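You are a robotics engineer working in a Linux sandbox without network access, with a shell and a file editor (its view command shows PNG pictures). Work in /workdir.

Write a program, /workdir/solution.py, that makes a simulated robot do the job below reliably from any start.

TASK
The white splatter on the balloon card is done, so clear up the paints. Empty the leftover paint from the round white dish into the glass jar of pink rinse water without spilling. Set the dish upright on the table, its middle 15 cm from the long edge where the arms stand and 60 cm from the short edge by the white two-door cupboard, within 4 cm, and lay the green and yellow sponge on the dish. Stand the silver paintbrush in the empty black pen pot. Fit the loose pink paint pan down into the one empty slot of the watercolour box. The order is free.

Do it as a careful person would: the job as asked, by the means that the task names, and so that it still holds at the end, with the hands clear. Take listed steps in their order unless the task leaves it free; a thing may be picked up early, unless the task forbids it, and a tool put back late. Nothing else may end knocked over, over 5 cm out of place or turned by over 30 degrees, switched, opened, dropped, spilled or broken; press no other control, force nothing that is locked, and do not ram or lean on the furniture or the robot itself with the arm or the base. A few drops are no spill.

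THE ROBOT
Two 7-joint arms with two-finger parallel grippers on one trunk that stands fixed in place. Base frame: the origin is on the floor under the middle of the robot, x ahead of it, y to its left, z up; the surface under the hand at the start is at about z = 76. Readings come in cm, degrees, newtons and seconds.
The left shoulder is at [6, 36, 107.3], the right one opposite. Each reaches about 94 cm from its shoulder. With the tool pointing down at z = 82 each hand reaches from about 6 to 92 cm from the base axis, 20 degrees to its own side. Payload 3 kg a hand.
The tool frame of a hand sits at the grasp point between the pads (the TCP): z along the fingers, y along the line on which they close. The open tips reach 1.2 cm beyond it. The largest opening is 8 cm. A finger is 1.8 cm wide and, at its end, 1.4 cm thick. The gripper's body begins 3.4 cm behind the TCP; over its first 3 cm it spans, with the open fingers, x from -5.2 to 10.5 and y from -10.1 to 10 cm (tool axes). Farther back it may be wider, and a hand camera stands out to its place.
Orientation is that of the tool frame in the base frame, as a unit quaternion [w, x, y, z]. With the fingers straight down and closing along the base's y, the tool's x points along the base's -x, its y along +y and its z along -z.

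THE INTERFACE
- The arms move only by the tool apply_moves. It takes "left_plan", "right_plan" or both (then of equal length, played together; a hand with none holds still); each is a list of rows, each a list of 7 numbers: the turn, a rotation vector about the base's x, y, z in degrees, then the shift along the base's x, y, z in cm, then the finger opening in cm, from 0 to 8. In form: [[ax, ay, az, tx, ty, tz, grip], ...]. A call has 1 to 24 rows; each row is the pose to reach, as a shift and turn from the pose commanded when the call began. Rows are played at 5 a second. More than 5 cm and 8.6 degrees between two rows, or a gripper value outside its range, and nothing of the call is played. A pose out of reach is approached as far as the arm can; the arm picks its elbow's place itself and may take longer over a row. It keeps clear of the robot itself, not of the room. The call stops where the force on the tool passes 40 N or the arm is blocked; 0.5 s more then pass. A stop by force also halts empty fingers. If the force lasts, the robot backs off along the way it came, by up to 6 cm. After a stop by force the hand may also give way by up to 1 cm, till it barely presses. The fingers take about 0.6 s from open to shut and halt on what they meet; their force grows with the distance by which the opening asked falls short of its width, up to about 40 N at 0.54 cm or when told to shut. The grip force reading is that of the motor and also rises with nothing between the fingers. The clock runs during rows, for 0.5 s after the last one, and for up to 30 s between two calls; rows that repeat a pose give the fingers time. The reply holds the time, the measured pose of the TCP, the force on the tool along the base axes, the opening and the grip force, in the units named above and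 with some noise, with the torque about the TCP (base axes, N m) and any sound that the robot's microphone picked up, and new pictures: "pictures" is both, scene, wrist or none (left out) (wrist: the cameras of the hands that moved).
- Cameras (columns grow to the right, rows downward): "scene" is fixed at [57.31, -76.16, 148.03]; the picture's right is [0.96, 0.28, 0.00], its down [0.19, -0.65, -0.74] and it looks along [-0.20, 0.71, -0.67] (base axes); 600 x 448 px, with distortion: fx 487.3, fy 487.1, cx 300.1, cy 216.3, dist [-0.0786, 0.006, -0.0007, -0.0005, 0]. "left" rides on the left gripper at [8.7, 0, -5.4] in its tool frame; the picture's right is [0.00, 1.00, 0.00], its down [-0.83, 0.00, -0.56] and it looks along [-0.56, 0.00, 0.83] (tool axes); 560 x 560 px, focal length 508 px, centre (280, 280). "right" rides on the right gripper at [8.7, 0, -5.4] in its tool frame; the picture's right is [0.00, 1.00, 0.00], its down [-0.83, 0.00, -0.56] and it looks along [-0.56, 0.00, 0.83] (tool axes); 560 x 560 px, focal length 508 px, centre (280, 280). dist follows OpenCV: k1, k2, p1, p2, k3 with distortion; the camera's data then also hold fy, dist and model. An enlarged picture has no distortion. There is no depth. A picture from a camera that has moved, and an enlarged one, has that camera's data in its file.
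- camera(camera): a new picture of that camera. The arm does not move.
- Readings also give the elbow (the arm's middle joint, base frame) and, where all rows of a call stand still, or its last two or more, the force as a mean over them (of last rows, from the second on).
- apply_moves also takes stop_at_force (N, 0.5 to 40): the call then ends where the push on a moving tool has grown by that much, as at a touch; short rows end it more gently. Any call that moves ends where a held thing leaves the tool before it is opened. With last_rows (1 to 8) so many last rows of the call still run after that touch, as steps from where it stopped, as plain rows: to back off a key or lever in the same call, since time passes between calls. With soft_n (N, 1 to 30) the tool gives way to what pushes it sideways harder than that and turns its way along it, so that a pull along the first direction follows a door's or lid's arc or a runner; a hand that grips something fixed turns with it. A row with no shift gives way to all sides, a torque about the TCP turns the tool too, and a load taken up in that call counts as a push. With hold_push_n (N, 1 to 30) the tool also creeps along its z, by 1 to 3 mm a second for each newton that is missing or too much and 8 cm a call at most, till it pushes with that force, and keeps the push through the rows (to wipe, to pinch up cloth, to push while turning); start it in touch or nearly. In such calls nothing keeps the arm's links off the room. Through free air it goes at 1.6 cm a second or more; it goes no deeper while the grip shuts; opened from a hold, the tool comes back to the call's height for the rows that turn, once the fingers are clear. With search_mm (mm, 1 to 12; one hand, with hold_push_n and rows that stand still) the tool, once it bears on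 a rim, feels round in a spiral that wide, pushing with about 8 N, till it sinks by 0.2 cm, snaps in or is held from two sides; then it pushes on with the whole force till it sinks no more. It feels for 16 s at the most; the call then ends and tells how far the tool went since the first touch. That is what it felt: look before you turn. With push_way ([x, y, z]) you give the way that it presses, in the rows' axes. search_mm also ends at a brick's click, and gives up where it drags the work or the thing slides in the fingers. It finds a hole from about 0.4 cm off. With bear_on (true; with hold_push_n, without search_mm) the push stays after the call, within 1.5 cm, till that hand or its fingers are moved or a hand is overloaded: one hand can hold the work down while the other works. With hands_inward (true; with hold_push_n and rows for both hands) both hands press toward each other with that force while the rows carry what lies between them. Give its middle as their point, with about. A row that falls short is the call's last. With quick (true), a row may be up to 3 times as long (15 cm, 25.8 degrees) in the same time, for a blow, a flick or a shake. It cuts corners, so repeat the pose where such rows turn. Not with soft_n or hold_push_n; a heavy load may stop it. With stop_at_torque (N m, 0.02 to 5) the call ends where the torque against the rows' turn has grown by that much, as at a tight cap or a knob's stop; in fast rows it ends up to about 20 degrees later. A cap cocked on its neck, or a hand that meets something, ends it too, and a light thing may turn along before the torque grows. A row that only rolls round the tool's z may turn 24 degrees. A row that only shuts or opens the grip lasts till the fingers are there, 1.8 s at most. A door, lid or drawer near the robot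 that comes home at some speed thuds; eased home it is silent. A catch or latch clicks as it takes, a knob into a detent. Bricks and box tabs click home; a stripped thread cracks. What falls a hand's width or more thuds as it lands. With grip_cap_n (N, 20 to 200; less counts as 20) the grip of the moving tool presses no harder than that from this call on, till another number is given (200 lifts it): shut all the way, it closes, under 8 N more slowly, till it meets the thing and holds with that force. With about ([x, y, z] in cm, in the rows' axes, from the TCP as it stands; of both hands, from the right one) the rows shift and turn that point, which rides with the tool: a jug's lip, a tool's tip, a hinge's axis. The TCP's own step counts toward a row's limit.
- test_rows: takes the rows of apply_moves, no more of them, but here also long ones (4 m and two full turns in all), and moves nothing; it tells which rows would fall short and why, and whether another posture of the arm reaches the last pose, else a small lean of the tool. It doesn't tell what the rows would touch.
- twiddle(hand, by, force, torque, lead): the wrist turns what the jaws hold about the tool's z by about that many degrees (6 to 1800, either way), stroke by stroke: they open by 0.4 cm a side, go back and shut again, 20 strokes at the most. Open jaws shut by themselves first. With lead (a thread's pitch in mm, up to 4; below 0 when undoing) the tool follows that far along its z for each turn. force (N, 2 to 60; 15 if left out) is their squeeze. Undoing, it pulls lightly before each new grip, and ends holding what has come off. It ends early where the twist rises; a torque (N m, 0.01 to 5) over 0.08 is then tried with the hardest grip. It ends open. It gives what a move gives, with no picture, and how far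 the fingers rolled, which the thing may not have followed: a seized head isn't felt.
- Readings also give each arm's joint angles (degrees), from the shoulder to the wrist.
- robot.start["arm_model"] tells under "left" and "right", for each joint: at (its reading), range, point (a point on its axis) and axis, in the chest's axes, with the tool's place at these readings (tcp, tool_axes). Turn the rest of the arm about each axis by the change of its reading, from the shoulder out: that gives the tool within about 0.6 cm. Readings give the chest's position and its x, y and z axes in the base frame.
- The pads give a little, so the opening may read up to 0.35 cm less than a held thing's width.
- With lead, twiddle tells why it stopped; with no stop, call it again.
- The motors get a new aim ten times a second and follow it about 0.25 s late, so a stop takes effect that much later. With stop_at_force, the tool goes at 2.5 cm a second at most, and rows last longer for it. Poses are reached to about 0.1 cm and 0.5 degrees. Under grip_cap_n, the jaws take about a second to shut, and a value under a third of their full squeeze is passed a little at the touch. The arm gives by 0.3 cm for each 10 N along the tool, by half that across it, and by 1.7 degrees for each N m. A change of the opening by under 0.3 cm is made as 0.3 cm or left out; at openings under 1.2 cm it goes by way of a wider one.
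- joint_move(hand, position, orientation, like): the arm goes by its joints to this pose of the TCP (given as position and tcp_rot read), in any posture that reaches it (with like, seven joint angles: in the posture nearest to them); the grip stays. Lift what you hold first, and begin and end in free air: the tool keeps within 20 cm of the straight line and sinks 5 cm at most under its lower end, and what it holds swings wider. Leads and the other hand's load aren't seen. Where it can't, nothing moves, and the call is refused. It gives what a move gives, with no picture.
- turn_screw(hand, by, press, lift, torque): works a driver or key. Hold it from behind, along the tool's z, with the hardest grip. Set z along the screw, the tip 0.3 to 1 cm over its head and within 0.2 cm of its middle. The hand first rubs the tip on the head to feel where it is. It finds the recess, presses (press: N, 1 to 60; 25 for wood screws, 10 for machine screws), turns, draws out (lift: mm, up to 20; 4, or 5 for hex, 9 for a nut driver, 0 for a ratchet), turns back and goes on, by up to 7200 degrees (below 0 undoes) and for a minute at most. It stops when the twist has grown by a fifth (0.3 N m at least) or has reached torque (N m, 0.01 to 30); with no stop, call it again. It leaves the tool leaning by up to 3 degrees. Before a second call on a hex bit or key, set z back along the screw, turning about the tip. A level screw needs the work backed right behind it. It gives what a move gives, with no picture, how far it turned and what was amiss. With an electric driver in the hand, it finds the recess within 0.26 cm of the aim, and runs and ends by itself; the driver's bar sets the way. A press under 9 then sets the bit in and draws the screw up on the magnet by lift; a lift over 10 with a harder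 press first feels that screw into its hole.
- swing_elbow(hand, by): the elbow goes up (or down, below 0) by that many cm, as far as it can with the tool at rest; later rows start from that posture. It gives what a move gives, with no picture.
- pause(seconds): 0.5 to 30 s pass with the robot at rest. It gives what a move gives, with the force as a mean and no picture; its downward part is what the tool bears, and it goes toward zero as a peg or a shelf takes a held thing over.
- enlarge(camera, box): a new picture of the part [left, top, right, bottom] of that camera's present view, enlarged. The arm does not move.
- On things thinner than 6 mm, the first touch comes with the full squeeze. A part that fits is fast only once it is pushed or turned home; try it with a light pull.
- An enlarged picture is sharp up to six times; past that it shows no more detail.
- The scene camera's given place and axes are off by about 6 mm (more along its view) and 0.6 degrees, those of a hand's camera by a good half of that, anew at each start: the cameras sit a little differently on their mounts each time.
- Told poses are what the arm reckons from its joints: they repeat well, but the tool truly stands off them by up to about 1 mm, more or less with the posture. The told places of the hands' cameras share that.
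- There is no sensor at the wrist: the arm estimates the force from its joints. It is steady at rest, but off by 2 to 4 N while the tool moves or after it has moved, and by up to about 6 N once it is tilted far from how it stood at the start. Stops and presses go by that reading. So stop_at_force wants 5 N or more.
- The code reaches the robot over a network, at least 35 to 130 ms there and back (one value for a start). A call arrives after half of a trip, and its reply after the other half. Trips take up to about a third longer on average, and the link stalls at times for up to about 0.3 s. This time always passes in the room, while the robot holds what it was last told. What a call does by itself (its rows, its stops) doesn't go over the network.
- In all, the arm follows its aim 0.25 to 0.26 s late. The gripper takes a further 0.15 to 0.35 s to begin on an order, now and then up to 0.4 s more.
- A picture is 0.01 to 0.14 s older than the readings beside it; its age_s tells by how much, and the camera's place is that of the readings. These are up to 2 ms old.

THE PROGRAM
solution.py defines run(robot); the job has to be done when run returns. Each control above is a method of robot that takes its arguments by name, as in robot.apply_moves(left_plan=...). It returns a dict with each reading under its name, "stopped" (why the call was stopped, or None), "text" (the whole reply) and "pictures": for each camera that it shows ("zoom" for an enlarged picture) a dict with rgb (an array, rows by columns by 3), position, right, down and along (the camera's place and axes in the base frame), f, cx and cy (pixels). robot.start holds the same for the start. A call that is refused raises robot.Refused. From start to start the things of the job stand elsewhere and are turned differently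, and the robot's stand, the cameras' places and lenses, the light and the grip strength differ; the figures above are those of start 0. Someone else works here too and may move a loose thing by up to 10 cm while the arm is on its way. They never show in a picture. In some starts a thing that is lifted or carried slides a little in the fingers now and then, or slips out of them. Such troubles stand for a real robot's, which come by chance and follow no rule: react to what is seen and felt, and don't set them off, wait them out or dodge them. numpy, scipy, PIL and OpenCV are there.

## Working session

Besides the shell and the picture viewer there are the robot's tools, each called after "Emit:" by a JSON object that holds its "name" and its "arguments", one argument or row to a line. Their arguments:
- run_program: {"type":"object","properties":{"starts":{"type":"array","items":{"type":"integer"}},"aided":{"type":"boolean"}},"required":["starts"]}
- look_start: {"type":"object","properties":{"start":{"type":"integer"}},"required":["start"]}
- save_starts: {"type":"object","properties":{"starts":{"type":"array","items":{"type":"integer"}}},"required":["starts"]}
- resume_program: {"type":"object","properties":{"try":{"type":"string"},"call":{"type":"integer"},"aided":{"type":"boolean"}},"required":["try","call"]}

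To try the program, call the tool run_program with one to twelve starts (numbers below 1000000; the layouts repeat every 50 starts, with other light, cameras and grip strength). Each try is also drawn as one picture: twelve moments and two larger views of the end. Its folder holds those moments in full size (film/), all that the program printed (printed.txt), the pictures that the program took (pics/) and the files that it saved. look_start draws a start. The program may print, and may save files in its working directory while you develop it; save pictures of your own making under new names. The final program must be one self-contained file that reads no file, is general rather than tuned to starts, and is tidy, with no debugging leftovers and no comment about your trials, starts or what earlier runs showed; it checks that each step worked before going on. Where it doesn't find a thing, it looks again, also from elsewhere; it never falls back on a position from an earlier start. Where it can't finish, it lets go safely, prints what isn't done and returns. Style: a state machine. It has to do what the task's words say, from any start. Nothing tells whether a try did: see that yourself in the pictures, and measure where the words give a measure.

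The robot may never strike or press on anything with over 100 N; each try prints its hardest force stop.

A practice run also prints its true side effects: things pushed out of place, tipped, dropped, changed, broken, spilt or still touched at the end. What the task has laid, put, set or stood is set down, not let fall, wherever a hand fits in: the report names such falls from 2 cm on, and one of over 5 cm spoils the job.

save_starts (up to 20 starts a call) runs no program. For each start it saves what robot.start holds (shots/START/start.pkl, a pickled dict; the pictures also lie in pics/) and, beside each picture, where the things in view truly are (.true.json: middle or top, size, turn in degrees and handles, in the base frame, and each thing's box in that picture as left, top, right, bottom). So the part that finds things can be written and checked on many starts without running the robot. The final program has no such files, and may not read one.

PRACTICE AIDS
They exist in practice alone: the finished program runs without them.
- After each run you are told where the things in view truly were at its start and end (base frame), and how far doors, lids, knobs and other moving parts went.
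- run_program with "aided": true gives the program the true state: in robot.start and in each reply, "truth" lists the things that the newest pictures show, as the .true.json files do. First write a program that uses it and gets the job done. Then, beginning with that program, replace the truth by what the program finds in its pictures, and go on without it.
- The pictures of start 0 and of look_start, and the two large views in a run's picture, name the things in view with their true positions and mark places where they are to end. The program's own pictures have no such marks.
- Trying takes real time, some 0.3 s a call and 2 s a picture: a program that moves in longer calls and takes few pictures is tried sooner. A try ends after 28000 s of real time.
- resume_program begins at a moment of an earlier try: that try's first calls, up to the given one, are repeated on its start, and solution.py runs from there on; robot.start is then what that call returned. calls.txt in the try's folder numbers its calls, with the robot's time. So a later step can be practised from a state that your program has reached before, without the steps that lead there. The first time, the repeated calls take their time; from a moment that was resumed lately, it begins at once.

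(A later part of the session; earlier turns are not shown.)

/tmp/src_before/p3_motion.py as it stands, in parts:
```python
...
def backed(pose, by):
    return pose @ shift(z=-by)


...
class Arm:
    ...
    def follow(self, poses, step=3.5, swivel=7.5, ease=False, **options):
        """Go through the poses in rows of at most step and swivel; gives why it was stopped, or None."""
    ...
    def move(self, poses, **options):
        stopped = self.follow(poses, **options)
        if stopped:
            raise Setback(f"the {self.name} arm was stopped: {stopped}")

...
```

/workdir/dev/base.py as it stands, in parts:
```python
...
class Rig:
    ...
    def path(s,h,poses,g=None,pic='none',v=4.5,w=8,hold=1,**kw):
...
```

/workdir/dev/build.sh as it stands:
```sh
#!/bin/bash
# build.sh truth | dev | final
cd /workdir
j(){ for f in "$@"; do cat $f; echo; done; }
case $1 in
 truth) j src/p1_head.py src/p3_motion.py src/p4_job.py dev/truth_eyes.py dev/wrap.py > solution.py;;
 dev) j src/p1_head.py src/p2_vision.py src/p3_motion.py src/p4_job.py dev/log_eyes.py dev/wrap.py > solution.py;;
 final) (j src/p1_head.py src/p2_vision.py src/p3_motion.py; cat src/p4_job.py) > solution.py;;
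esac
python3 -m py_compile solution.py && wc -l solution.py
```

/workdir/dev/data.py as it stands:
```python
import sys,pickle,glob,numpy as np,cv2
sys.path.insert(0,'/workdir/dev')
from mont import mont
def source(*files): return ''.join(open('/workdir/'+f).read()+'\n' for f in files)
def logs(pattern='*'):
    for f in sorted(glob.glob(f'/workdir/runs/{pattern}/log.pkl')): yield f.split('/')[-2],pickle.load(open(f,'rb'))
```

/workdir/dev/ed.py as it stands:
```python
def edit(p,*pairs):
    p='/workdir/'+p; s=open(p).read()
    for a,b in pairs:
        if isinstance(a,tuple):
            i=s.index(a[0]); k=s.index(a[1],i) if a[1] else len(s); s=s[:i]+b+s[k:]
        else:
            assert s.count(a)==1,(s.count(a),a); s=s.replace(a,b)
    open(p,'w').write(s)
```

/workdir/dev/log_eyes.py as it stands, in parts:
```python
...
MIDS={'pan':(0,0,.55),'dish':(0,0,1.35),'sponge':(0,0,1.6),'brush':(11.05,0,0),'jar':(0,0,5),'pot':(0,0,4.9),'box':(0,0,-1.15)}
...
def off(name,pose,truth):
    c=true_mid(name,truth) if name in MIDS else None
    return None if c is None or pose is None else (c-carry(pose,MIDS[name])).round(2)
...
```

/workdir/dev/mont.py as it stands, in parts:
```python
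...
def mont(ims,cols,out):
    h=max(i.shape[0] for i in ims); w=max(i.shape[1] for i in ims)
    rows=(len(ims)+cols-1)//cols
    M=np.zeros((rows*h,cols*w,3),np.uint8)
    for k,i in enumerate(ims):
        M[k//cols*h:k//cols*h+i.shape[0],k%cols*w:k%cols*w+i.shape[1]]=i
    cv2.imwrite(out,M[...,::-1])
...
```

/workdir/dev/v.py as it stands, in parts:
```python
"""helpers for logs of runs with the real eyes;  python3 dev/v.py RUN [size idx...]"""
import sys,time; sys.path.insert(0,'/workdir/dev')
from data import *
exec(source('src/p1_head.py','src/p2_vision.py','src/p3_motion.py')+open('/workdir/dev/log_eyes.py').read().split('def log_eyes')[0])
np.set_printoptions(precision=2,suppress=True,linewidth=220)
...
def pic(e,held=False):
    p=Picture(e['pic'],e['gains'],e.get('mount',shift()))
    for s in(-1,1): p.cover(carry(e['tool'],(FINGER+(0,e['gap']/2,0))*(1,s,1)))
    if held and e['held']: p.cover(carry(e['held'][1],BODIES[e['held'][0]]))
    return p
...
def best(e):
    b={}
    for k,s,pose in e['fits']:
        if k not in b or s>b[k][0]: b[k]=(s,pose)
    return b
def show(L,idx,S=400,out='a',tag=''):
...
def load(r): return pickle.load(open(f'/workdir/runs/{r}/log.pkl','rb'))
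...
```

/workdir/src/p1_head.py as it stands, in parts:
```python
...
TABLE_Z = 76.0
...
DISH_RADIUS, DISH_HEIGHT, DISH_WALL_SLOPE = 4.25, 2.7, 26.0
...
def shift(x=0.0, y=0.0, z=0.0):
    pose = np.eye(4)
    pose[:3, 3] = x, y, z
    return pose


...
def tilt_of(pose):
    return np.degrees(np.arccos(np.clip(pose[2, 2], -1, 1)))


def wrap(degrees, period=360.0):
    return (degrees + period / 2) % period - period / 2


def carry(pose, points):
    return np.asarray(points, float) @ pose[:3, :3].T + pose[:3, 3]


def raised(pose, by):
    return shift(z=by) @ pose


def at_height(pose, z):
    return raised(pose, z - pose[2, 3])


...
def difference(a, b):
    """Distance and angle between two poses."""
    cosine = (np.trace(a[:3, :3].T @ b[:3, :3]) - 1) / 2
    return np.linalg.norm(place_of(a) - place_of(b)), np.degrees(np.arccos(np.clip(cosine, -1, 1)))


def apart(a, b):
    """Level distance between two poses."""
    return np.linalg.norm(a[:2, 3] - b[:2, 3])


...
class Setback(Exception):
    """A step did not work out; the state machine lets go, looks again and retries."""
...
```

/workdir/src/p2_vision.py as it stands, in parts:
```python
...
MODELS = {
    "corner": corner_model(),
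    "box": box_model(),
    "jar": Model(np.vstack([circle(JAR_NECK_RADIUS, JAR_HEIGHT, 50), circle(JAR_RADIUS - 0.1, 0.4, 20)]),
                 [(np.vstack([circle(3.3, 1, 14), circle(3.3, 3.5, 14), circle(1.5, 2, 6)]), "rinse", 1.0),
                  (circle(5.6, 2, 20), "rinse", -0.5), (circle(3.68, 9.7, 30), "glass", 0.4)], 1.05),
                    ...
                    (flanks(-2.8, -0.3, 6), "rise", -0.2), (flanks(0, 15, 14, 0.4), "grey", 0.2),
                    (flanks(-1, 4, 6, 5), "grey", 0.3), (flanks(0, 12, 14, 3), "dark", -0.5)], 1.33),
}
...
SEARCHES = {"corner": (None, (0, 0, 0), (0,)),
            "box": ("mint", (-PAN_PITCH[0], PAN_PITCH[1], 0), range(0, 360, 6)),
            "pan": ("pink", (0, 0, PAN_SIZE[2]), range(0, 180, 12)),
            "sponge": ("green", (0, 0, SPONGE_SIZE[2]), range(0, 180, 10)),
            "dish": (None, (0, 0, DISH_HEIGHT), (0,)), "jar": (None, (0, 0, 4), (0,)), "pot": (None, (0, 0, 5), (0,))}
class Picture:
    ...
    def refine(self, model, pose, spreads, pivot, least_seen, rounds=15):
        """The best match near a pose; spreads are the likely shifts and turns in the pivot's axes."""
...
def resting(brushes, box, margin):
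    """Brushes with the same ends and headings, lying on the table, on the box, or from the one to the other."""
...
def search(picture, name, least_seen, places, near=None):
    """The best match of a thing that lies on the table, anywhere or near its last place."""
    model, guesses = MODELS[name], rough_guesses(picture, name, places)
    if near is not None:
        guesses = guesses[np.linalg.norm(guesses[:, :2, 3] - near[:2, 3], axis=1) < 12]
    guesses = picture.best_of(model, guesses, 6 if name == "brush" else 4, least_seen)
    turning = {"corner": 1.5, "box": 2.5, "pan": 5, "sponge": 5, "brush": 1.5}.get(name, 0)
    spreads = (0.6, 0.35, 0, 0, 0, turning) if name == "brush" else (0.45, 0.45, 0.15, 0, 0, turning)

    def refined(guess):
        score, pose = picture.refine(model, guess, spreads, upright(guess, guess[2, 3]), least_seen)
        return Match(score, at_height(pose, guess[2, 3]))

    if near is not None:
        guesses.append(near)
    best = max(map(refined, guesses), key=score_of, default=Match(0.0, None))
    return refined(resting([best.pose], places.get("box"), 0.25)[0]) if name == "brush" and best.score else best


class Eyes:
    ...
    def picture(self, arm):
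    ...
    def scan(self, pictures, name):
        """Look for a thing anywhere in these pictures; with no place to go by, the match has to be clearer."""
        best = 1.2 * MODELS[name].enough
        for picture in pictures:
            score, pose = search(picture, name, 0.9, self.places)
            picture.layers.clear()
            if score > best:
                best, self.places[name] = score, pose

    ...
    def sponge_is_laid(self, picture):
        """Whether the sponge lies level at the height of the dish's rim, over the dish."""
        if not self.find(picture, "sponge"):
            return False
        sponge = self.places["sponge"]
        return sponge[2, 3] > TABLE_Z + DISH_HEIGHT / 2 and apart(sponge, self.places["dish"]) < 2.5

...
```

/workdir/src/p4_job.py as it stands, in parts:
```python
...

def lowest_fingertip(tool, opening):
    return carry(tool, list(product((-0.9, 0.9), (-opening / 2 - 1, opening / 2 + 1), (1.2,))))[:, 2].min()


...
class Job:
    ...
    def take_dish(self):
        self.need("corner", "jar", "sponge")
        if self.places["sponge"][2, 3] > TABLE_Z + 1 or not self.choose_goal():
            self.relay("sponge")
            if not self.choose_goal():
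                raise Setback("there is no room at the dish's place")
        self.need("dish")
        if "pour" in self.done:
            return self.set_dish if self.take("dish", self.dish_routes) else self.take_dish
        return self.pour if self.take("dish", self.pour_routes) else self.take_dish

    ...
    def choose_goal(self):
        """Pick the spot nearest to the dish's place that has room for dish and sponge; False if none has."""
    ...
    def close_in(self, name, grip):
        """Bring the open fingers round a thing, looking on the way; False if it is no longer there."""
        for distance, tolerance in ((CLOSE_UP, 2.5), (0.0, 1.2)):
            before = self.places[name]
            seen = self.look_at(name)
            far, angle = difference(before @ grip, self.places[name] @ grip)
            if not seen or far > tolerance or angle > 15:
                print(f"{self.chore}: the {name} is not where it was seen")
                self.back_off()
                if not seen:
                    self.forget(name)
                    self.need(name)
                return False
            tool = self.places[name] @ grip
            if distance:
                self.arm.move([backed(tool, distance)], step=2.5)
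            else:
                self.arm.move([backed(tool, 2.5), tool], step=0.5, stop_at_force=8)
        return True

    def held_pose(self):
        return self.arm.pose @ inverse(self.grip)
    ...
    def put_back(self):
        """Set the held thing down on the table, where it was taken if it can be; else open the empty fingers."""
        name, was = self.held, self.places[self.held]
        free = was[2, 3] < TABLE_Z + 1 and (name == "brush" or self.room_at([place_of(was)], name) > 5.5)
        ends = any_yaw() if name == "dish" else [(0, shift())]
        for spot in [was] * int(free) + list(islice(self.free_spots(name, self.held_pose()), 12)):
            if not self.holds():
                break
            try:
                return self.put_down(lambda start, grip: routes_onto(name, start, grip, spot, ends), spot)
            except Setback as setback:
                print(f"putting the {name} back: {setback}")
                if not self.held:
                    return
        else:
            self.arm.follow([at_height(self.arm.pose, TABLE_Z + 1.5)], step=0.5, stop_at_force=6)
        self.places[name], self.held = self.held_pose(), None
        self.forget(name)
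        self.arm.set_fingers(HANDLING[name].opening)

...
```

```bash
cd /workdir; cat > /tmp/e.py <<'E'
import sys; sys.path.insert(0,'/workdir/dev')
from ed import edit
edit('src/p2_vision.py',('"dark", -0.5)], 1.33),','"dark", -0.5)], 1.2),'),
('best = 1.2 * MODELS[name].enough','best = (1.33 if name == "brush" else 1.2) * MODELS[name].enough'))
E
python3 /tmp/e.py; cd dev; export OMP_NUM_THREADS=1 OPENBLAS_NUM_THREADS=1; cat > /tmp/s.py <<'E'
import sys; sys.path.insert(0,'/workdir/dev')
from v import *
def free(p,k,pose,ls):
    top=pose@shift(z=SEARCHES[k][1][2])
    return p.refine(MODELS[k],raised(pose,.6),(.5,.5,.6,10,10,4),raised(top,.6),ls)
for r in sys.argv[1:]:
    L=load(r); out=[]
    for i,e in enumerate(L):
        for k in ('sponge','pan'):
            if k in best(e) and best(e)[k][0]>.85 and e['mode'] in('overview','look_at') and not any(n[0].startswith('pan_is') for n in e['notes']):
                s,pose=best(e)[k]; pose=at_height(pose,76+min((0,1.95,2.7),key=lambda z:abs(76+z-pose[2,3]))); ls=.6 if e['mode']=='look_at' else .9
                m=free(pic(e,True),k,pose,ls); d=off(k,m.pose,e['truth'])
                out.append('%s%d:%.2f x%.2f t%.0f dz%s'%(k[0],i,s,m.score/s,tilt_of(m.pose),'?' if d is None else '%.1f'%d[2]))
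    print(r,' | '.join(out))
E
python3 /tmp/s.py 026_start102 026_start100 026_start105 024_start6{0,1,2,3}
```

```text
026_start102 p3:1.44 x1.04 t8 dz0.2 | s6:1.54 x1.02 t3 dz0.6 | p6:1.55 x1.01 t3 dz0.4 | p7:0.99 x1.01 t7 dz-0.0 | p8:1.59 x1.00 t3 dz-0.1 | p9:1.63 x1.00 t1 dz-0.1 | p11:1.53 x1.02 t10 dz0.6 | p12:1.58 x1.00 t1 dz-0.0 | p13:1.61 x1.01 t1 dz-0.1 | p16:1.60 x1.00 t3 dz-0.1 | p17:1.65 x1.00 t1 dz-0.1 | s41:1.39 x1.00 t1 dz0.4 | s42:1.28 x1.09 t1 dz0.1 | s58:1.14 x1.32 t23 dz0.5 | s59:1.19 x1.24 t23 dz0.6 | s60:1.20 x1.25 t23 dz0.6 | s61:1.21 x1.26 t23 dz0.6
026_start100 s6:1.54 x1.01 t2 dz0.4 | p6:1.53 x1.04 t7 dz0.4 | p7:0.95 x1.05 t13 dz-0.2 | p8:1.61 x1.00 t1 dz0.0 | p9:1.56 x1.01 t5 dz0.1 | p11:1.48 x1.05 t16 dz0.5 | p12:1.61 x1.00 t2 dz-0.0 | p13:1.64 x1.00 t1 dz0.0 | p14:1.57 x1.00 t0 dz-0.1 | p15:1.62 x1.01 t1 dz-0.1 | p18:1.61 x1.00 t2 dz-0.0 | p19:1.66 x1.00 t0 dz-0.0 | s43:1.31 x1.04 t2 dz0.3 | s44:1.15 x1.10 t2 dz0.1 | s60:1.38 x1.02 t7 dz0.4 | s61:1.29 x1.00 t1 dz0.4 | s62:1.29 x1.07 t1 dz0.2 | s84:1.45 x1.03 t2 dz0.8
026_start105 s3:0.95 x1.24 t23 dz1.2 | s6:1.58 x1.00 t0 dz0.2 | p6:1.57 x1.01 t7 dz0.3 | p7:0.93 x1.00 t2 dz-0.3 | p8:1.59 x1.00 t4 dz0.2 | p9:1.58 x1.00 t0 dz0.0 | p11:1.56 x1.01 t12 dz0.2 | p12:1.58 x1.00 t3 dz0.1 | p13:1.59 x1.00 t1 dz0.0 | s37:1.31 x1.01 t1 dz0.3 | s38:1.16 x1.15 t2 dz0.1 | s54:1.32 x1.02 t6 dz0.5 | s55:1.28 x1.03 t2 dz0.4 | s56:1.19 x1.15 t2 dz0.2 | s78:1.41 x1.03 t9 dz0.6
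024_start60 p2:1.54 x1.03 t12 dz0.4 | p3:1.42 x1.02 t5 dz0.1 | s5:1.50 x1.02 t2 dz0.7 | p6:0.96 x1.02 t13 dz-0.1 | p7:1.58 x1.00 t2 dz-0.0 | p8:1.61 x1.00 t1 dz0.0 | s32:1.30 x1.00 t1 dz0.4 | s33:1.29 x1.09 t1 dz0.2 | s52:1.44 x1.02 t6 dz0.6
024_start61 s5:1.56 x1.02 t3 dz0.4 | p5:1.53 x1.04 t7 dz0.4 | p6:1.63 x1.01 t3 dz0.0 | p7:1.56 x1.00 t3 dz-0.0 | p8:1.60 x1.00 t1 dz-0.1 | s32:1.38 x1.00 t1 dz0.3 | s33:1.37 x1.05 t1 dz0.1 | s52:1.47 x1.01 t6 dz0.5
024_start62 s5:1.47 x1.03 t1 dz0.8 | p5:1.51 x1.04 t9 dz0.6 | p6:1.55 x1.04 t8 dz0.3 | p7:1.59 x1.00 t4 dz0.1 | p8:1.64 x0.96 t1 dz0.0 | s32:1.37 x1.00 t0 dz0.3 | s33:1.36 x1.05 t1 dz0.1 | s52:1.45 x1.01 t7 dz0.5
024_start63 s5:1.47 x1.02 t6 dz-0.3 | p5:1.50 x1.03 t6 dz0.7 | p6:1.55 x1.03 t7 dz0.4 | p7:1.56 x1.00 t1 dz0.1 | p8:1.61 x0.96 t1 dz-0.1 | s32:1.36 x1.01 t2 dz0.3 | s33:1.16 x1.10 t2 dz0.1 | s52:1.44 x1.01 t2 dz0.6
```

```bash
cd /workdir; cat > /tmp/e.py <<'E'
import sys; sys.path.insert(0,'/workdir/dev')
from ed import edit
edit('src/p2_vision.py',('''    return refined(resting([best.pose], places.get("box"), 0.25)[0]) if name == "brush" and best.score else best
''','''    if name == "brush" and best.score:
        return refined(resting([best.pose], places.get("box"), 0.25)[0])
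    if name in ("pan", "sponge") and best.score:      # after a fall it may lean against something
        top = best.pose @ shift(*SEARCHES[name][1])
        free = picture.refine(model, best.pose, (0.5, 0.5, 0.8, 10, 10, 4), top, least_seen)
        if is_leaning(best.pose) or is_leaning(free.pose) and free.score > 1.12 * best.score:
            return free
    return best
'''),
('''        return sponge[2, 3] > TABLE_Z + DISH_HEIGHT / 2 and apart(sponge, self.places["dish"]) < 2.5''',
'''        lifted = sponge[2, 3] > TABLE_Z + DISH_HEIGHT / 2
        return lifted and not is_leaning(sponge) and apart(sponge, self.places["dish"]) < 2.5'''))
edit('src/p1_head.py',('''def wrap(''','''def is_leaning(pose):
    return tilt_of(pose) > 12


def wrap('''))
edit('src/p4_job.py',('''        if self.places["sponge"][2, 3] > TABLE_Z + 1 or not self.choose_goal():''','''        if not lies_flat(self.places["sponge"]) or not self.choose_goal():'''),
('''        free = was[2, 3] < TABLE_Z + 1 and (name''','''        free = lies_flat(was) and (name'''),
('''def lowest_fingertip(''','''def lies_flat(pose):
    return pose[2, 3] < TABLE_Z + 1 and not is_leaning(pose)


def lowest_fingertip('''))
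E
python3 /tmp/e.py; bash dev/build.sh dev; cat dev/drops.py >> solution.py; rm -rf runs/027*/pics runs/028*/pics
```

```text
1760 solution.py
```

Emit:
{"name": "run_program", "arguments": {
  "starts": [102,103,104,107,150,151,152,153],
  "aided": true
}}

```text
start 102: the program ran to its end; ended at 511 s after 295 calls; force stops 0; side effects: sponge was dropped, not set down; picture: runs/029_start102/film.png
truly, at the start (base frame, cm): rose paint pan middle [31.6, -4.8, 76.6], turned 29.0 degrees; slot of the rose pan in the watercolour box top [73.6, -5.0, 76.8], turned -60.0 degrees; mixing dish middle [41.6, -0.8, 77.4], turned -173.0 degrees; rinsing jar middle [36.9, 31.0, 81.0], turned 59.0 degrees; craft table top [62.0, -20.0, 76.0], turned -90.0 degrees; round paintbrush middle [62.6, -20.2, 77.7], turned 90.0 degrees; pen pot top [23.2, 22.2, 76.4], turned -175.0 degrees; sponge middle [30.2, -18.1, 77.6]
truly, at the end (base frame, cm): rose paint pan middle [73.4, -5.0, 77.4], turned 119.0 degrees; slot of the rose pan in the watercolour box top [73.4, -5.1, 76.8], turned -61.0 degrees; mixing dish middle [32.4, 4.9, 77.4], turned -170.0 degrees; rinsing jar middle [36.9, 31.0, 81.0], turned 59.0 degrees; craft table top [62.0, -20.0, 76.0], turned -90.0 degrees; round paintbrush middle [21.7, 24.4, 85.3], turned 122.0 degrees; pen pot top [23.2, 22.2, 76.4], turned -175.0 degrees; sponge middle [32.4, -2.8, 78.7]
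truly, parts that move: water mister trigger turns from 0 (shut) to 20 (open) degrees: -0 at the start, -0 to -0 on the way, -0 at the end; stamp press lid turns from 0 (shut) to 178 (open) degrees: -0.2 at the start, -0.2 to -0.2 on the way, -0.2 at the end; chalk drawer slides from 0 (shut) to 105 (open) mm: 0 at the start, 0 to 0 on the way, 0 at the end
[cam 1.13 [-0.3  0.2 -0.2]] [cam 1.15 [-0.  -0.3 -0.3]] @32:take_pan @44:fit_pan {drop pan 0.6 at [31. -5. 82.]} pan: dropped
@48:recover @52:take_pan @68:fit_pan [rel [-0.03  0.09 -0.09]] @84:press_pan [press -0.03] [press -0.04] @96:take_dish @114:pour @138:set_dish @152:take_sponge @163:lay_sponge {drop sponge 3.3 at [33. -1. 90.]}    @166 heard: thud
sponge: dropped
@167:recover [sponge_is_held False #40] @170:take_sponge sponge: the left arm was stopped: stopped in row 9 (left hand): the force on the tool changed by as much as was asked; the commanded pose now lies on the row's line, as far along as the tool got
@181:recover @183:take_sponge sponge: the left arm was stopped: stopped in row 9 (left hand): the force on the tool changed by as much as was asked; the commanded pose now lies on the row's line, as far along as the tool got
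@193:recover @195:take_sponge sponge: the left arm was stopped: stopped in row 9 (left hand): the force on the tool changed by as much as was asked; the commanded pose now lies on the row's line, as far along as the tool got
@205:recover @207:take_sponge sponge: the left arm was stopped: stopped in row 9 (left hand): the force on the tool changed by as much as was asked; the commanded pose now lies on the row's line, as far along as the tool got
@217:recover @219:take_brush @238:stand_brush {drop brush 1.1 at [ 62. -31.  90.]}    @241 heard: thud
brush: dropped
@242:recover @244:take_brush [find brush off [-0.23  0.95  0.11] #57] @261:stand_brush @277:inspect @289:park Not done: lay the sponge on the dish
calls 295 wall 632 cpu 71

start 103: the program ran to its end; ended at 457 s after 280 calls; force stops 0; side effects: sponge was dropped, not set down; picture: runs/029_start103/film.png
truly, at the start (base frame, cm): rose paint pan middle [43.5, -18.4, 76.6], turned -131.0 degrees; slot of the rose pan in the watercolour box top [73.6, -5.0, 76.8], turned -60.0 degrees; mixing dish middle [38.5, 0.1, 77.4], turned 134.0 degrees; rinsing jar middle [36.0, 30.1, 81.0], turned -95.0 degrees; craft table top [62.0, -20.0, 76.0], turned -90.0 degrees; round paintbrush middle [62.6, -20.2, 77.7], turned 90.0 degrees; sponge middle [33.0, -17.2, 77.6]; pen pot middle [62.3, 24.6, 80.9], turned -99.0 degrees; olive paint pan middle [59.0, 12.0, 77.3], turned -60.0 degrees; white paint pan middle [62.6, -11.3, 77.4], turned -60.0 degrees; crimson paint pan middle [62.7, 14.0, 77.3], turned -60.0 degrees; cobalt paint pan middle [55.4, 9.9, 77.3], turned -60.0 degrees; balloon card middle [59.6, -18.8, 76.0], turned -90.0 degrees; black paint pan middle [59.8, -6.5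, 77.4], turned -60.0 degrees; ochre paint pan middle [51.7, 7.8, 77.3], turned -60.0 degrees; purple paint pan middle [66.2, -9.2, 77.4], turned -60.0 degrees
truly, at the end (base frame, cm): rose paint pan middle [73.8, -5.3, 77.4], turned 119.0 degrees; slot of the rose pan in the watercolour box top [73.8, -5.3, 76.8], turned -61.0 degrees; mixing dish middle [32.2, 4.9, 77.4], turned 134.0 degrees; rinsing jar middle [36.0, 30.1, 81.0], turned -95.0 degrees; craft table top [62.0, -20.0, 76.0], turned -90.0 degrees; round paintbrush middle [64.8, 24.6, 85.2], turned 178.0 degrees; pen pot top [62.3, 24.6, 76.4], turned -99.0 degrees; sponge middle [32.2, 5.2, 80.4]; happy birthday stamp middle [52.5, -67.0, 77.4], turned -86.0 degrees
[cam 1.09 [ 0.1 -0.1 -0.9]] [cam 1.15 [-0.2 -0.3 -0.3]] @33:take_pan @51:fit_pan {drop pan 2.3 at [ 54. -12.  84.]} pan: dropped
@55:recover @59:take_pan @77:fit_pan [rel [-0.01 -0.07 -0.09]] @92:press_pan [press 0.03] [press 0.02] @104:take_dish @116:pour @139:set_dish @153:take_sponge @164:lay_sponge {drop sponge 3.6 at [34.  1. 90.]} sponge: dropped
@168:recover [sponge_is_held False #40] @171:take_sponge [scan sponge off [-0.16 -0.34  1.26] #41]    stop @183 apply_moves stopped in row 1 (left hand): the held thing left the tool; the commanded pose is now the 
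@187:lay_sponge @203:take_brush @215:stand_brush {drop brush 3.6 at [58.  3. 90.]} brush: dropped
@220:recover @222:take_brush @246:stand_brush @262:inspect @275:park calls 280 wall 590 cpu 61

start 104: the program ran to its end; ended at 451 s after 278 calls; force stops 0; side effects: none; picture: runs/029_start104/film.png
truly, at the start (base frame, cm): rose paint pan middle [45.2, 0.2, 76.6], turned 175.0 degrees; slot of the rose pan in the watercolour box top [83.6, -5.0, 76.8], turned -60.0 degrees; mixing dish middle [34.4, 4.0, 77.4], turned -131.0 degrees; rinsing jar middle [47.3, 28.8, 81.0], turned -179.0 degrees; craft table top [72.0, -20.0, 76.0], turned -90.0 degrees; round paintbrush middle [72.6, -20.2, 77.7], turned 90.0 degrees; pen pot top [75.9, 25.3, 76.4], turned -41.0 degrees; sponge middle [30.9, -17.1, 77.6]
truly, at the end (base frame, cm): rose paint pan middle [83.3, -5.0, 77.4], turned -61.0 degrees; slot of the rose pan in the watercolour box top [83.3, -5.0, 76.8], turned -61.0 degrees; mixing dish middle [43.3, 4.8, 77.4], turned -173.0 degrees; rinsing jar middle [47.3, 28.8, 81.0], turned -179.0 degrees; craft table top [72.0, -20.0, 76.0], turned -90.0 degrees; round paintbrush middle [76.4, 27.9, 85.2], turned 80.0 degrees; pen pot top [75.9, 25.3, 76.4], turned -41.0 degrees; sponge middle [43.1, 5.0, 80.4]
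truly, parts that move: stamp press lid turns from 0 (shut) to 178 (open) degrees: -0.2 at the start, -0.2 to -0.2 on the way, -0.2 at the end
[cam 1.14 [-0.5  0.  -0.5]] [cam 1.13 [-0.   0.1  0. ]] @32:take_pan pan: the pan is not where it was seen
@53:fit_pan {drop pan 1.4 at [47. -4. 83.]} pan: dropped
@57:recover @61:take_pan @79:fit_pan [rel [-0.08 -0.1  -0.06]] @95:press_pan [press -0.05] [press -0.06] @107:take_dish @123:pour @146:set_dish @160:take_sponge @171:lay_sponge {drop sponge 2.3 at [37. -8. 90.]}    @174 heard: thud
sponge: dropped
@175:recover [sponge_is_held False #42] @178:take_sponge @194:lay_sponge @210:take_brush @222:stand_brush {drop brush 2.4 at [ 70. -13.  89.]}    @225 heard: thud
brush: dropped
@226:recover @228:take_brush @244:stand_brush @259:inspect @272:park calls 278 wall 593 cpu 63

start 107: the program ran to its end; ended at 638 s after 393 calls; force stops 0; side effects: none; picture: runs/029_start107/film.png
truly, at the start (base frame, cm): rose paint pan middle [48.6, -43.2, 76.6], turned 14.0 degrees; slot of the rose pan in the watercolour box top [73.6, -10.0, 76.8], turned -60.0 degrees; mixing dish middle [38.2, -1.9, 77.4], turned 114.0 degrees; rinsing jar middle [25.1, 11.8, 81.0], turned -88.0 degrees; craft table top [62.0, -25.0, 76.0], turned -90.0 degrees; round paintbrush middle [62.6, -25.1, 77.7], turned 90.0 degrees; pen pot top [61.7, 19.7, 76.4], turned 102.0 degrees; sponge middle [41.8, -23.0, 77.6]; pen pot middle [61.7, 19.7, 80.9], turned 102.0 degrees; olive paint pan middle [59.0, 7.0, 77.3], turned -60.0 degrees; crimson paint pan middle [62.7, 9.1, 77.3], turned -60.0 degrees; cobalt paint pan middle [55.4, 4.9, 77.3], turned -60.0 degrees; ochre paint pan middle [51.7, 2.8, 77.3], turned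 -60.0 degrees; pine paint pan middle [61.7, 2.2, 77.4], turned -60.0 degrees; orange paint pan middle [65.4, 4.3, 77.3], turned -60.0 degrees; violet paint pan middle [58.1, 0.1, 77.4], turned -60.0 degrees
truly, at the end (base frame, cm): rose paint pan middle [73.3, -9.9, 77.4], turned 119.0 degrees; slot of the rose pan in the watercolour box top [73.4, -10.0, 76.8], turned -61.0 degrees; mixing dish middle [32.7, 0.0, 77.4], turned 114.0 degrees; rinsing jar middle [25.1, 11.8, 81.0], turned -88.0 degrees; craft table top [62.0, -25.0, 76.0], turned -90.0 degrees; round paintbrush middle [64.3, 20.2, 85.2], turned 179.0 degrees; pen pot top [61.7, 19.7, 76.4], turned 102.0 degrees; sponge middle [32.9, 0.3, 80.4]; happy birthday stamp middle [52.5, -72.0, 77.4], turned -86.0 degrees
truly, parts that move: water mister trigger turns from 0 (shut) to 20 (open) degrees: -0 at the start, -0 to -0 on the way, -0 at the end
[cam 1.08 [0.4 0.3 0.3]] [cam 1.14 [-0.   0.3  0.5]] @32:take_pan @44:fit_pan {drop pan 1.8 at [ 54. -35.  83.]} pan: dropped
@48:recover @52:take_pan @70:fit_pan [rel [-0.08  0.07  0.  ]] @85:press_pan [press -0.01] [press -0.03] @97:take_dish @110:pour @133:set_dish @147:take_sponge @166:lay_sponge {drop sponge 1.4 at [ 41. -20.  90.]}    @169 heard: thud
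sponge: dropped
@170:recover [sponge_is_held False #40] @173:take_sponge @199:lay_sponge @215:take_brush @227:stand_brush {drop brush 3.5 at [58. -2. 90.]}    @231 heard: thud
brush: dropped
@232:recover @234:take_brush [scan brush off [-0.76  1.56 -0.04] #54] [find brush off [-1.34  2.2  -0.04] #55] brush: the brush is not where it was seen
[find brush off [-1.35  2.17 -0.04] #57] brush: the brush is not where it was seen
[find brush off [-1.41  2.13 -0.04] #59] brush: the brush is not where it was seen
[find brush off [-1.3   2.07 -0.04] #61] brush: the brush is not where it was seen
brush: the brush does not stay where it was seen
@276:recover @276:take_brush [find brush off [-1.34  2.17 -0.04] #63] brush: the brush is not where it was seen
[find brush off [-1.39  2.14 -0.04] #65] brush: the brush is not where it was seen
[find brush off [-1.39  2.13 -0.04] #67] brush: the brush is not where it was seen
[find brush off [-0.95  1.33 -0.04] #69] brush: the brush is not where it was seen
brush: the brush does not stay where it was seen
@313:recover @313:take_brush [find brush off [-1.34  2.16 -0.04] #72] brush: the brush is not where it was seen
[find brush off [-1.31  2.18 -0.04] #74] brush: the brush is not where it was seen
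[find brush off [-1.33  2.15 -0.04] #76] brush: the brush is not where it was seen
[find brush off [-1.35  2.19 -0.04] #77] brush: the brush is not where it was seen
brush: the brush does not stay where it was seen
@346:recover @346:take_brush [find brush off [-0.62  0.79 -0.04] #80] [find brush off [-0.58  0.92 -0.04] #81] @361:stand_brush @377:inspect @388:park calls 393 wall 731 cpu 108

start 150: the program ran to its end; ended at 466 s after 264 calls; force stops 0; side effects: none; picture: runs/029_start150/film.png
truly, at the start (base frame, cm): rose paint pan middle [29.1, -35.0, 76.6], turned 38.0 degrees; slot of the rose pan in the watercolour box top [73.5, -10.0, 76.8], turned -60.0 degrees; mixing dish middle [22.2, -9.5, 77.4], turned 9.0 degrees; rinsing jar middle [37.2, 32.7, 81.0], turned 161.0 degrees; craft table top [62.0, -25.0, 76.0], turned -90.0 degrees; round paintbrush middle [62.6, -25.2, 77.7], turned 90.0 degrees; sponge middle [23.8, -22.3, 77.6]; crimson paint pan middle [62.7, 9.0, 77.3], turned -60.0 degrees; balloon card middle [59.6, -23.8, 76.0], turned -90.0 degrees; olive paint pan middle [59.0, 7.0, 77.3], turned -60.0 degrees; cobalt paint pan middle [55.4, 4.9, 77.3], turned -60.0 degrees; orange paint pan middle [65.4, 4.3, 77.3], turned -60.0 degrees; pine paint pan middle [61.7, 2.2, 77.4], turned -60.0 degrees
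truly, at the end (base frame, cm): rose paint pan middle [73.5, -9.9, 77.4], turned 120.0 degrees; slot of the rose pan in the watercolour box top [73.5, -10.0, 76.8], turned -60.0 degrees; mixing dish middle [32.4, -0.7, 77.4], turned -37.0 degrees; rinsing jar middle [37.2, 32.7, 81.0], turned 161.0 degrees; craft table top [62.0, -25.0, 76.0], turned -90.0 degrees; round paintbrush middle [36.0, 14.0, 85.3], turned 98.0 degrees; pen pot top [36.5, 11.4, 76.4], turned -89.0 degrees; sponge middle [32.3, -0.6, 80.4]; happy birthday stamp middle [52.5, -72.0, 77.4], turned -86.0 degrees
truly, parts that move: water mister trigger turns from 0 (shut) to 20 (open) degrees: -0 at the start, -0 to -0 on the way, -0 at the end
[cam 1.15 [0.2 0.1 0.4]] [cam 1.11 [0.2 0.1 0.1]] @30:take_pan @43:fit_pan {drop pan 2.9 at [ 53. -19.  83.]} pan: dropped
@47:recover @51:take_pan @68:fit_pan [rel [ 0.12 -0.04 -0.06]] @84:press_pan [press -0.02] [press -0.03] @96:take_dish @115:pour @139:set_dish @154:take_sponge @165:lay_sponge @182:take_brush [find brush off [-0.01  0.83  0.05] #48] @199:stand_brush {drop brush 1.5 at [ 58. -33.  90.]}    @202 heard: thud
brush: dropped
@203:recover @205:take_brush @227:stand_brush @243:inspect @257:park calls 264 wall 593 cpu 57

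start 151: the program ran to its end; ended at 582 s after 321 calls; force stops 0; side effects: none; picture: runs/029_start151/film.png
truly, at the start (base frame, cm): rose paint pan middle [37.8, -30.2, 76.6], turned 26.0 degrees; slot of the rose pan in the watercolour box top [78.6, -5.0, 76.8], turned -60.0 degrees; mixing dish middle [41.1, -3.6, 77.4], turned -140.0 degrees; rinsing jar middle [28.0, 37.2, 81.0], turned 38.0 degrees; craft table top [67.0, -20.0, 76.0], turned -90.0 degrees; round paintbrush middle [67.6, -20.2, 77.7], turned 90.0 degrees; pen pot top [43.7, 37.8, 76.4], turned 134.0 degrees; sponge middle [28.1, -19.4, 77.6]; pen pot middle [43.7, 37.8, 80.9], turned 134.0 degrees; olive paint pan middle [64.0, 12.0, 77.3], turned -60.0 degrees; crimson paint pan middle [67.7, 14.0, 77.3], turned -60.0 degrees; cobalt paint pan middle [60.4, 9.9, 77.3], turned -60.0 degrees; ochre paint pan middle [56.7, 7.8, 77.3], turned -60.0 degrees
truly, at the end (base frame, cm): rose paint pan middle [78.4, -5.1, 77.4], turned 119.0 degrees; slot of the rose pan in the watercolour box top [78.4, -5.1, 76.8], turned -61.0 degrees; mixing dish middle [38.3, 5.0, 77.4], turned -155.0 degrees; rinsing jar middle [28.0, 37.2, 81.0], turned 38.0 degrees; craft table top [67.0, -20.0, 76.0], turned -90.0 degrees; round paintbrush middle [43.0, 40.4, 85.3], turned 99.0 degrees; pen pot top [43.7, 37.8, 76.4], turned 134.0 degrees; sponge middle [38.2, 5.3, 80.4]
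[cam 1.11 [ 0.2  0.  -0.9]] [cam 1.18 [-0.5 -0.1 -0.1]] @32:take_pan @51:fit_pan [rel [-0.11 -0.01  0.  ]] @68:press_pan [press 0.01] [press 0.01] @89:take_dish @106:pour @130:set_dish @145:take_sponge @156:lay_sponge {drop sponge 1.2 at [ 29. -18.  90.]}    @159 heard: thud
sponge: dropped
@160:recover [sponge_is_held False #36] @163:take_sponge @187:lay_sponge @203:take_brush @221:stand_brush {drop brush 1.1 at [ 67. -30.  90.]}    @224 heard: thud
brush: dropped
@225:recover @227:take_brush brush: the right arm was stopped: stopped in row 10 (right hand): the force on the tool changed by as much as was asked; the commanded pose now lies on the row's line, as far along as the tool got
@241:recover @243:take_brush [find brush off [-0.05  0.97  0.11] #55] brush: the left arm was stopped: stopped in row 10 (left hand): the force on the tool changed by as much as was asked; the commanded pose now lies on the row's line, as far along as the tool got
@263:recover @265:take_brush [find brush off [-0.06  1.1   0.11] #58] @280:stand_brush @296:inspect @316:park calls 321 wall 661 cpu 68

start 152: the program ran to its end; ended at 482 s after 284 calls; force stops 0; side effects: none; picture: runs/029_start152/film.png
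truly, at the start (base frame, cm): rose paint pan middle [31.6, -4.8, 76.6], turned 29.0 degrees; slot of the rose pan in the watercolour box top [73.6, -5.0, 76.8], turned -60.0 degrees; mixing dish middle [41.6, -0.8, 77.4], turned -173.0 degrees; rinsing jar middle [36.9, 31.0, 81.0], turned 59.0 degrees; craft table top [62.0, -20.0, 76.0], turned -90.0 degrees; round paintbrush middle [62.6, -20.2, 77.7], turned 90.0 degrees; pen pot top [23.2, 22.2, 76.4], turned -175.0 degrees; sponge middle [30.2, -18.1, 77.6]; large wash brush middle [76.3, 51.6, 86.3], turned -74.0 degrees; clean water jar middle [80.0, 30.0, 80.2], turned -90.0 degrees; crimson paint pan middle [62.7, 14.0, 77.3], turned -60.0 degrees; white paint pan middle [62.6, -11.3, 77.4], turned -60.0 degrees; olive paint pan middle [59.0, 12.0, 77.3], turned -60.0 degrees; black paint pan middle [59.8, -6.5, 77.4], turned -60.0 degrees; balloon card middle [59.6, -18.8, 76.0], turned -90.0 degrees; orange paint pan middle [65.4, 9.3, 77.3], turned -60.0 degrees
truly, at the end (base frame, cm): rose paint pan middle [73.4, -5.0, 77.4], turned 119.0 degrees; slot of the rose pan in the watercolour box top [73.4, -5.1, 76.8], turned -61.0 degrees; mixing dish middle [32.4, 4.6, 77.4], turned -176.0 degrees; rinsing jar middle [36.9, 31.0, 81.0], turned 59.0 degrees; craft table top [62.0, -20.0, 76.0], turned -90.0 degrees; round paintbrush middle [21.1, 23.8, 85.3], turned 141.0 degrees; pen pot top [23.2, 22.2, 76.4], turned -175.0 degrees; sponge middle [32.3, 4.7, 80.4]; happy birthday stamp middle [52.5, -67.0, 77.4], turned -86.0 degrees
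[cam 1.10 [ 0.2  0.1 -0.2]] [cam 1.12 [-0.1  0.  -0.2]] @32:take_pan @45:fit_pan {drop pan 1.3 at [35. -5. 83.]} pan: dropped
@49:recover @53:take_pan @58:relay-pan @88:take_pan @100:fit_pan [rel [-0.01 -0.02  0.05]] @115:press_pan [press 0.00] [press -0.01] @127:take_dish @139:pour [stay jar 0.65 n2441 #37] @162:set_dish @176:take_sponge @187:lay_sponge {drop sponge 2.7 at [32. -5. 90.]}    @190 heard: thud
sponge: dropped
@191:recover [sponge_is_held False #44] @194:take_sponge @210:lay_sponge @226:take_brush @245:stand_brush @262:inspect @278:park calls 284 wall 611 cpu 61

start 153: the program ran to its end; ended at 471 s after 271 calls; force stops 0; side effects: none; picture: runs/029_start153/film.png
truly, at the start (base frame, cm): rose paint pan middle [43.5, -18.4, 76.6], turned -131.0 degrees; slot of the rose pan in the watercolour box top [73.6, -5.0, 76.8], turned -60.0 degrees; mixing dish middle [38.5, 0.1, 77.4], turned 134.0 degrees; rinsing jar middle [36.0, 30.1, 81.0], turned -95.0 degrees; craft table top [62.0, -20.0, 76.0], turned -90.0 degrees; round paintbrush middle [62.6, -20.1, 77.7], turned 90.0 degrees; sponge middle [33.0, -17.2, 77.6]; pen pot middle [62.3, 24.6, 80.9], turned -99.0 degrees; balloon card middle [59.6, -18.8, 76.0], turned -90.0 degrees
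truly, at the end (base frame, cm): rose paint pan middle [73.4, -4.9, 77.4], turned 120.0 degrees; slot of the rose pan in the watercolour box top [73.4, -5.0, 76.8], turned -61.0 degrees; mixing dish middle [32.4, 4.5, 77.4], turned 132.0 degrees; rinsing jar middle [36.0, 30.1, 81.0], turned -95.0 degrees; craft table top [62.0, -20.0, 76.0], turned -90.0 degrees; round paintbrush middle [64.9, 24.2, 85.1], turned 177.0 degrees; pen pot top [62.3, 24.6, 76.4], turned -99.0 degrees; sponge middle [32.2, 4.6, 80.4]; happy birthday stamp middle [52.5, -67.0, 77.4], turned -86.0 degrees
truly, parts that move: stamp press lid turns from 0 (shut) to 178 (open) degrees: -0.2 at the start, -0.2 to -0.2 on the way, -0.2 at the end; water mister trigger turns from 0 (shut) to 20 (open) degrees: -0 at the start, -0 to -0 on the way, -0 at the end
[cam 1.12 [-0.2 -0.1  0.3]] [cam 1.17 [ 0.1 -0.1 -0.2]] @33:take_pan @46:fit_pan [rel [-0.08  0.1  -0.01]] @64:press_pan [press 0.02] [press -0.04] @76:take_dish @94:pour @117:set_dish @131:take_sponge @142:lay_sponge {drop sponge 1.3 at [ 33. -15.  90.]}    @145 heard: thud
sponge: dropped
@146:recover [sponge_is_held False #36] @149:take_sponge @177:lay_sponge @193:take_brush @205:stand_brush {drop brush 3.3 at [59. -1. 89.]}    @209 heard: thud
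brush: dropped
@210:recover @212:take_brush [find brush off [ 0.15 -1.18 -0.04] #52] @237:stand_brush @253:inspect @266:park calls 271 wall 599 cpu 58
```

```bash
cd /workdir/dev; export OMP_NUM_THREADS=1 OPENBLAS_NUM_THREADS=1; cat > /tmp/s.py <<'E'
import sys; sys.path.insert(0,'/workdir/dev')
from v import *
ims=[]
for s,idx in ((102,[41,42,43,44]),(103,[41,42,43,44])):
    L=load(f'029_start{s}')
    for i in idx:
        e=L[i]; print(s,i,e['call'],e['mode'],[{k:v for k,v in t.items() if k not in('box','name')} for t in e['truth'] if t['name'].startswith(('sponge','mixing'))],{k:(round(v[0],2),carry(v[1],MIDS[k]).round(1),round(tilt_of(v[1]))) for k,v in best(e).items()})
    ims+=show(L,idx,420,None,f'{s}:')
mont(ims,4,'/workdir/view/a.png')
E
python3 /tmp/s.py; sed -n 176,190p ../runs/029_start103/calls.txt | tr '\n' ';'
```

```text
102 41 174 overview [{'centre': [32.4, 4.9, 77.4], 'size': [8.6, 8.4, 2.7], 'yaw': -170.0, 'tilt': 0, 'foot_top_z': [76.0, 78.7]}, {'centre': [32.4, -2.8, 78.7], 'corners': [[37.3, -0.3, 78.8], [28.5, 1.1, 78.8], [27.5, -5.3, 78.6], [36.3, -6.7, 78.6]], 'top_z': 81.5}] {'sponge': (1.49, array([32.6, -2.3, 78.1]), 23)}
102 42 178 look_at [{'centre': [32.4, 4.9, 77.4], 'size': [8.6, 8.4, 2.7], 'yaw': -170.0, 'tilt': 0, 'foot_top_z': [76.0, 78.7]}, {'centre': [32.4, -2.8, 78.7], 'corners': [[37.3, -0.3, 78.8], [28.5, 1.1, 78.8], [27.5, -5.3, 78.6], [36.3, -6.7, 78.6]], 'top_z': 81.5}] {'sponge': (1.38, array([32.4, -2.6, 78.4]), 26)}
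102 43 180 look_at [{'centre': [32.4, 4.9, 77.4], 'size': [8.6, 8.4, 2.7], 'yaw': -170.0, 'tilt': 0, 'foot_top_z': [76.0, 78.7]}, {'centre': [32.4, -2.8, 78.7], 'corners': [[37.3, -0.3, 78.8], [28.5, 1.1, 78.8], [27.5, -5.3, 78.6], [36.3, -6.7, 78.6]], 'top_z': 81.5}] {'sponge': (1.33, array([32.2, -2.7, 78.6]), 25)}
102 44 186 overview [{'centre': [32.4, 4.9, 77.4], 'size': [8.6, 8.4, 2.7], 'yaw': -170.0, 'tilt': 0, 'foot_top_z': [76.0, 78.7]}, {'centre': [32.4, -2.8, 78.7], 'corners': [[37.3, -0.3, 78.8], [28.5, 1.1, 78.8], [27.5, -5.3, 78.6], [36.3, -6.7, 78.6]], 'top_z': 81.5}] {'sponge': (1.51, array([32.2, -2.4, 78.1]), 23)}
103 41 175 overview [{'centre': [32.2, 4.9, 77.4], 'size': [8.6, 8.4, 2.7], 'yaw': 134.0, 'tilt': 0, 'foot_top_z': [76.0, 78.7]}, {'centre': [35.2, -0.3, 79.5], 'corners': [[40.5, -1.8, 79.0], [34.4, 5.1, 80.5], [29.9, 1.2, 80.1], [36.0, -5.7, 78.5]], 'top_z': 83.1}] {'sponge': (1.53, array([35.4,  0. , 78.2]), 23)}
103 42 179 look_at [{'centre': [32.2, 4.9, 77.4], 'size': [8.6, 8.4, 2.7], 'yaw': 134.0, 'tilt': 0, 'foot_top_z': [76.0, 78.7]}, {'centre': [35.2, -0.3, 79.5], 'corners': [[40.5, -1.8, 79.0], [34.4, 5.1, 80.5], [29.9, 1.2, 80.1], [36.0, -5.7, 78.5]], 'top_z': 83.1}] {'sponge': (1.34, array([35.3, -0.2, 79.1]), 26)}
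103 43 181 look_at [{'centre': [32.2, 4.9, 77.4], 'size': [8.6, 8.4, 2.7], 'yaw': 134.0, 'tilt': 0, 'foot_top_z': [76.0, 78.7]}, {'centre': [35.2, -0.3, 79.5], 'corners': [[40.5, -1.8, 79.0], [34.4, 5.1, 80.5], [29.9, 1.2, 80.1], [36.0, -5.7, 78.5]], 'top_z': 83.1}] {'sponge': (1.22, array([35.3, -0.3, 79.4]), 26)}
103 44 187 sponge_is_held [{'centre': [32.2, 4.9, 77.4], 'size': [8.6, 8.4, 2.7], 'yaw': 134.0, 'tilt': 0, 'foot_top_z': [76.0, 78.7]}, {'centre': [35.3, -0.2, 82.5], 'corners': [[40.5, -1.7, 81.9], [34.6, 5.2, 83.5], [30.0, 1.2, 83.0], [36.0, -5.6, 81.5]], 'top_z': 86.0}] {}
176 292.7 s joint_move;177 294.4 s joint_move;178 294.5 s test_rows;179 294.5 s camera;180 296.8 s apply_moves;181 296.8 s camera;182 299.9 s apply_moves;183 301.0 s apply_moves;184 302.3 s apply_moves;185 303.4 s pause;186 305.3 s apply_moves;187 305.4 s camera;188 305.5 s test_rows;189 308.5 s apply_moves;190 308.5 s camera;
```

View /workdir/view/a.png

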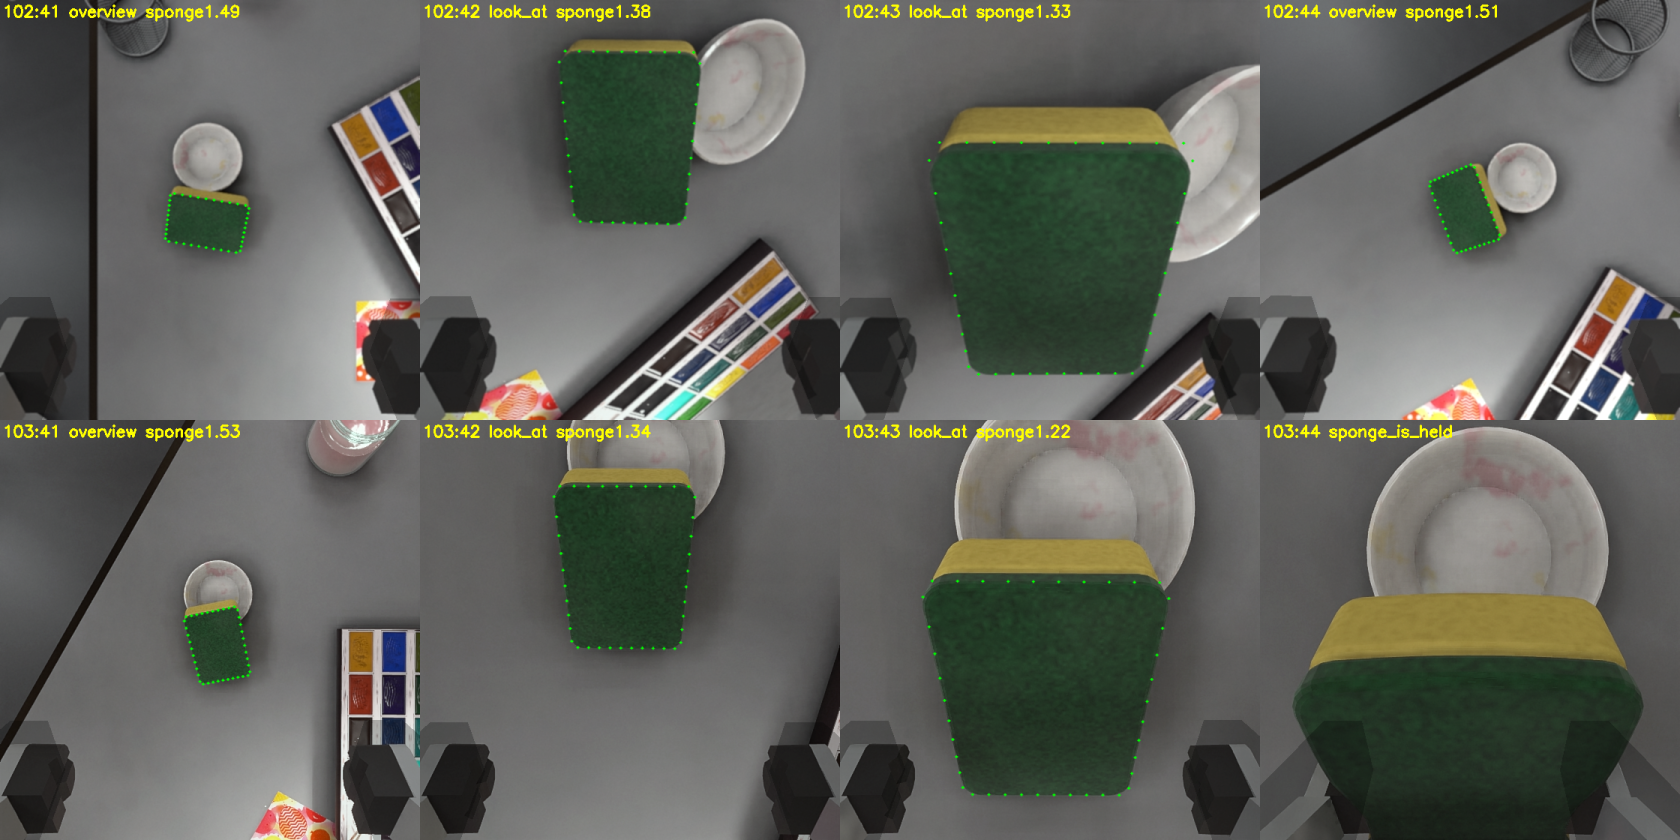

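```bash
cd /workdir; cat > /tmp/e.py <<'E'
import sys; sys.path.insert(0,'/workdir/dev')
from ed import edit
edit('src/p4_job.py',('''            else:
                self.arm.move([backed(tool, 2.5), tool], step=0.5, stop_at_force=8)
        return True
''','''        self.arm.follow([backed(tool, 2.5), tool], step=0.5, stop_at_force=8)
        if difference(self.arm.pose, tool)[0] > (1.0 if name == "sponge" else 0.45):
            raise Setback(f"the fingers do not get down round the {name}")
        return True
'''))
E
python3 /tmp/e.py; bash dev/build.sh dev; rm -rf runs/029*/pics
```

```text
1761 solution.py
```

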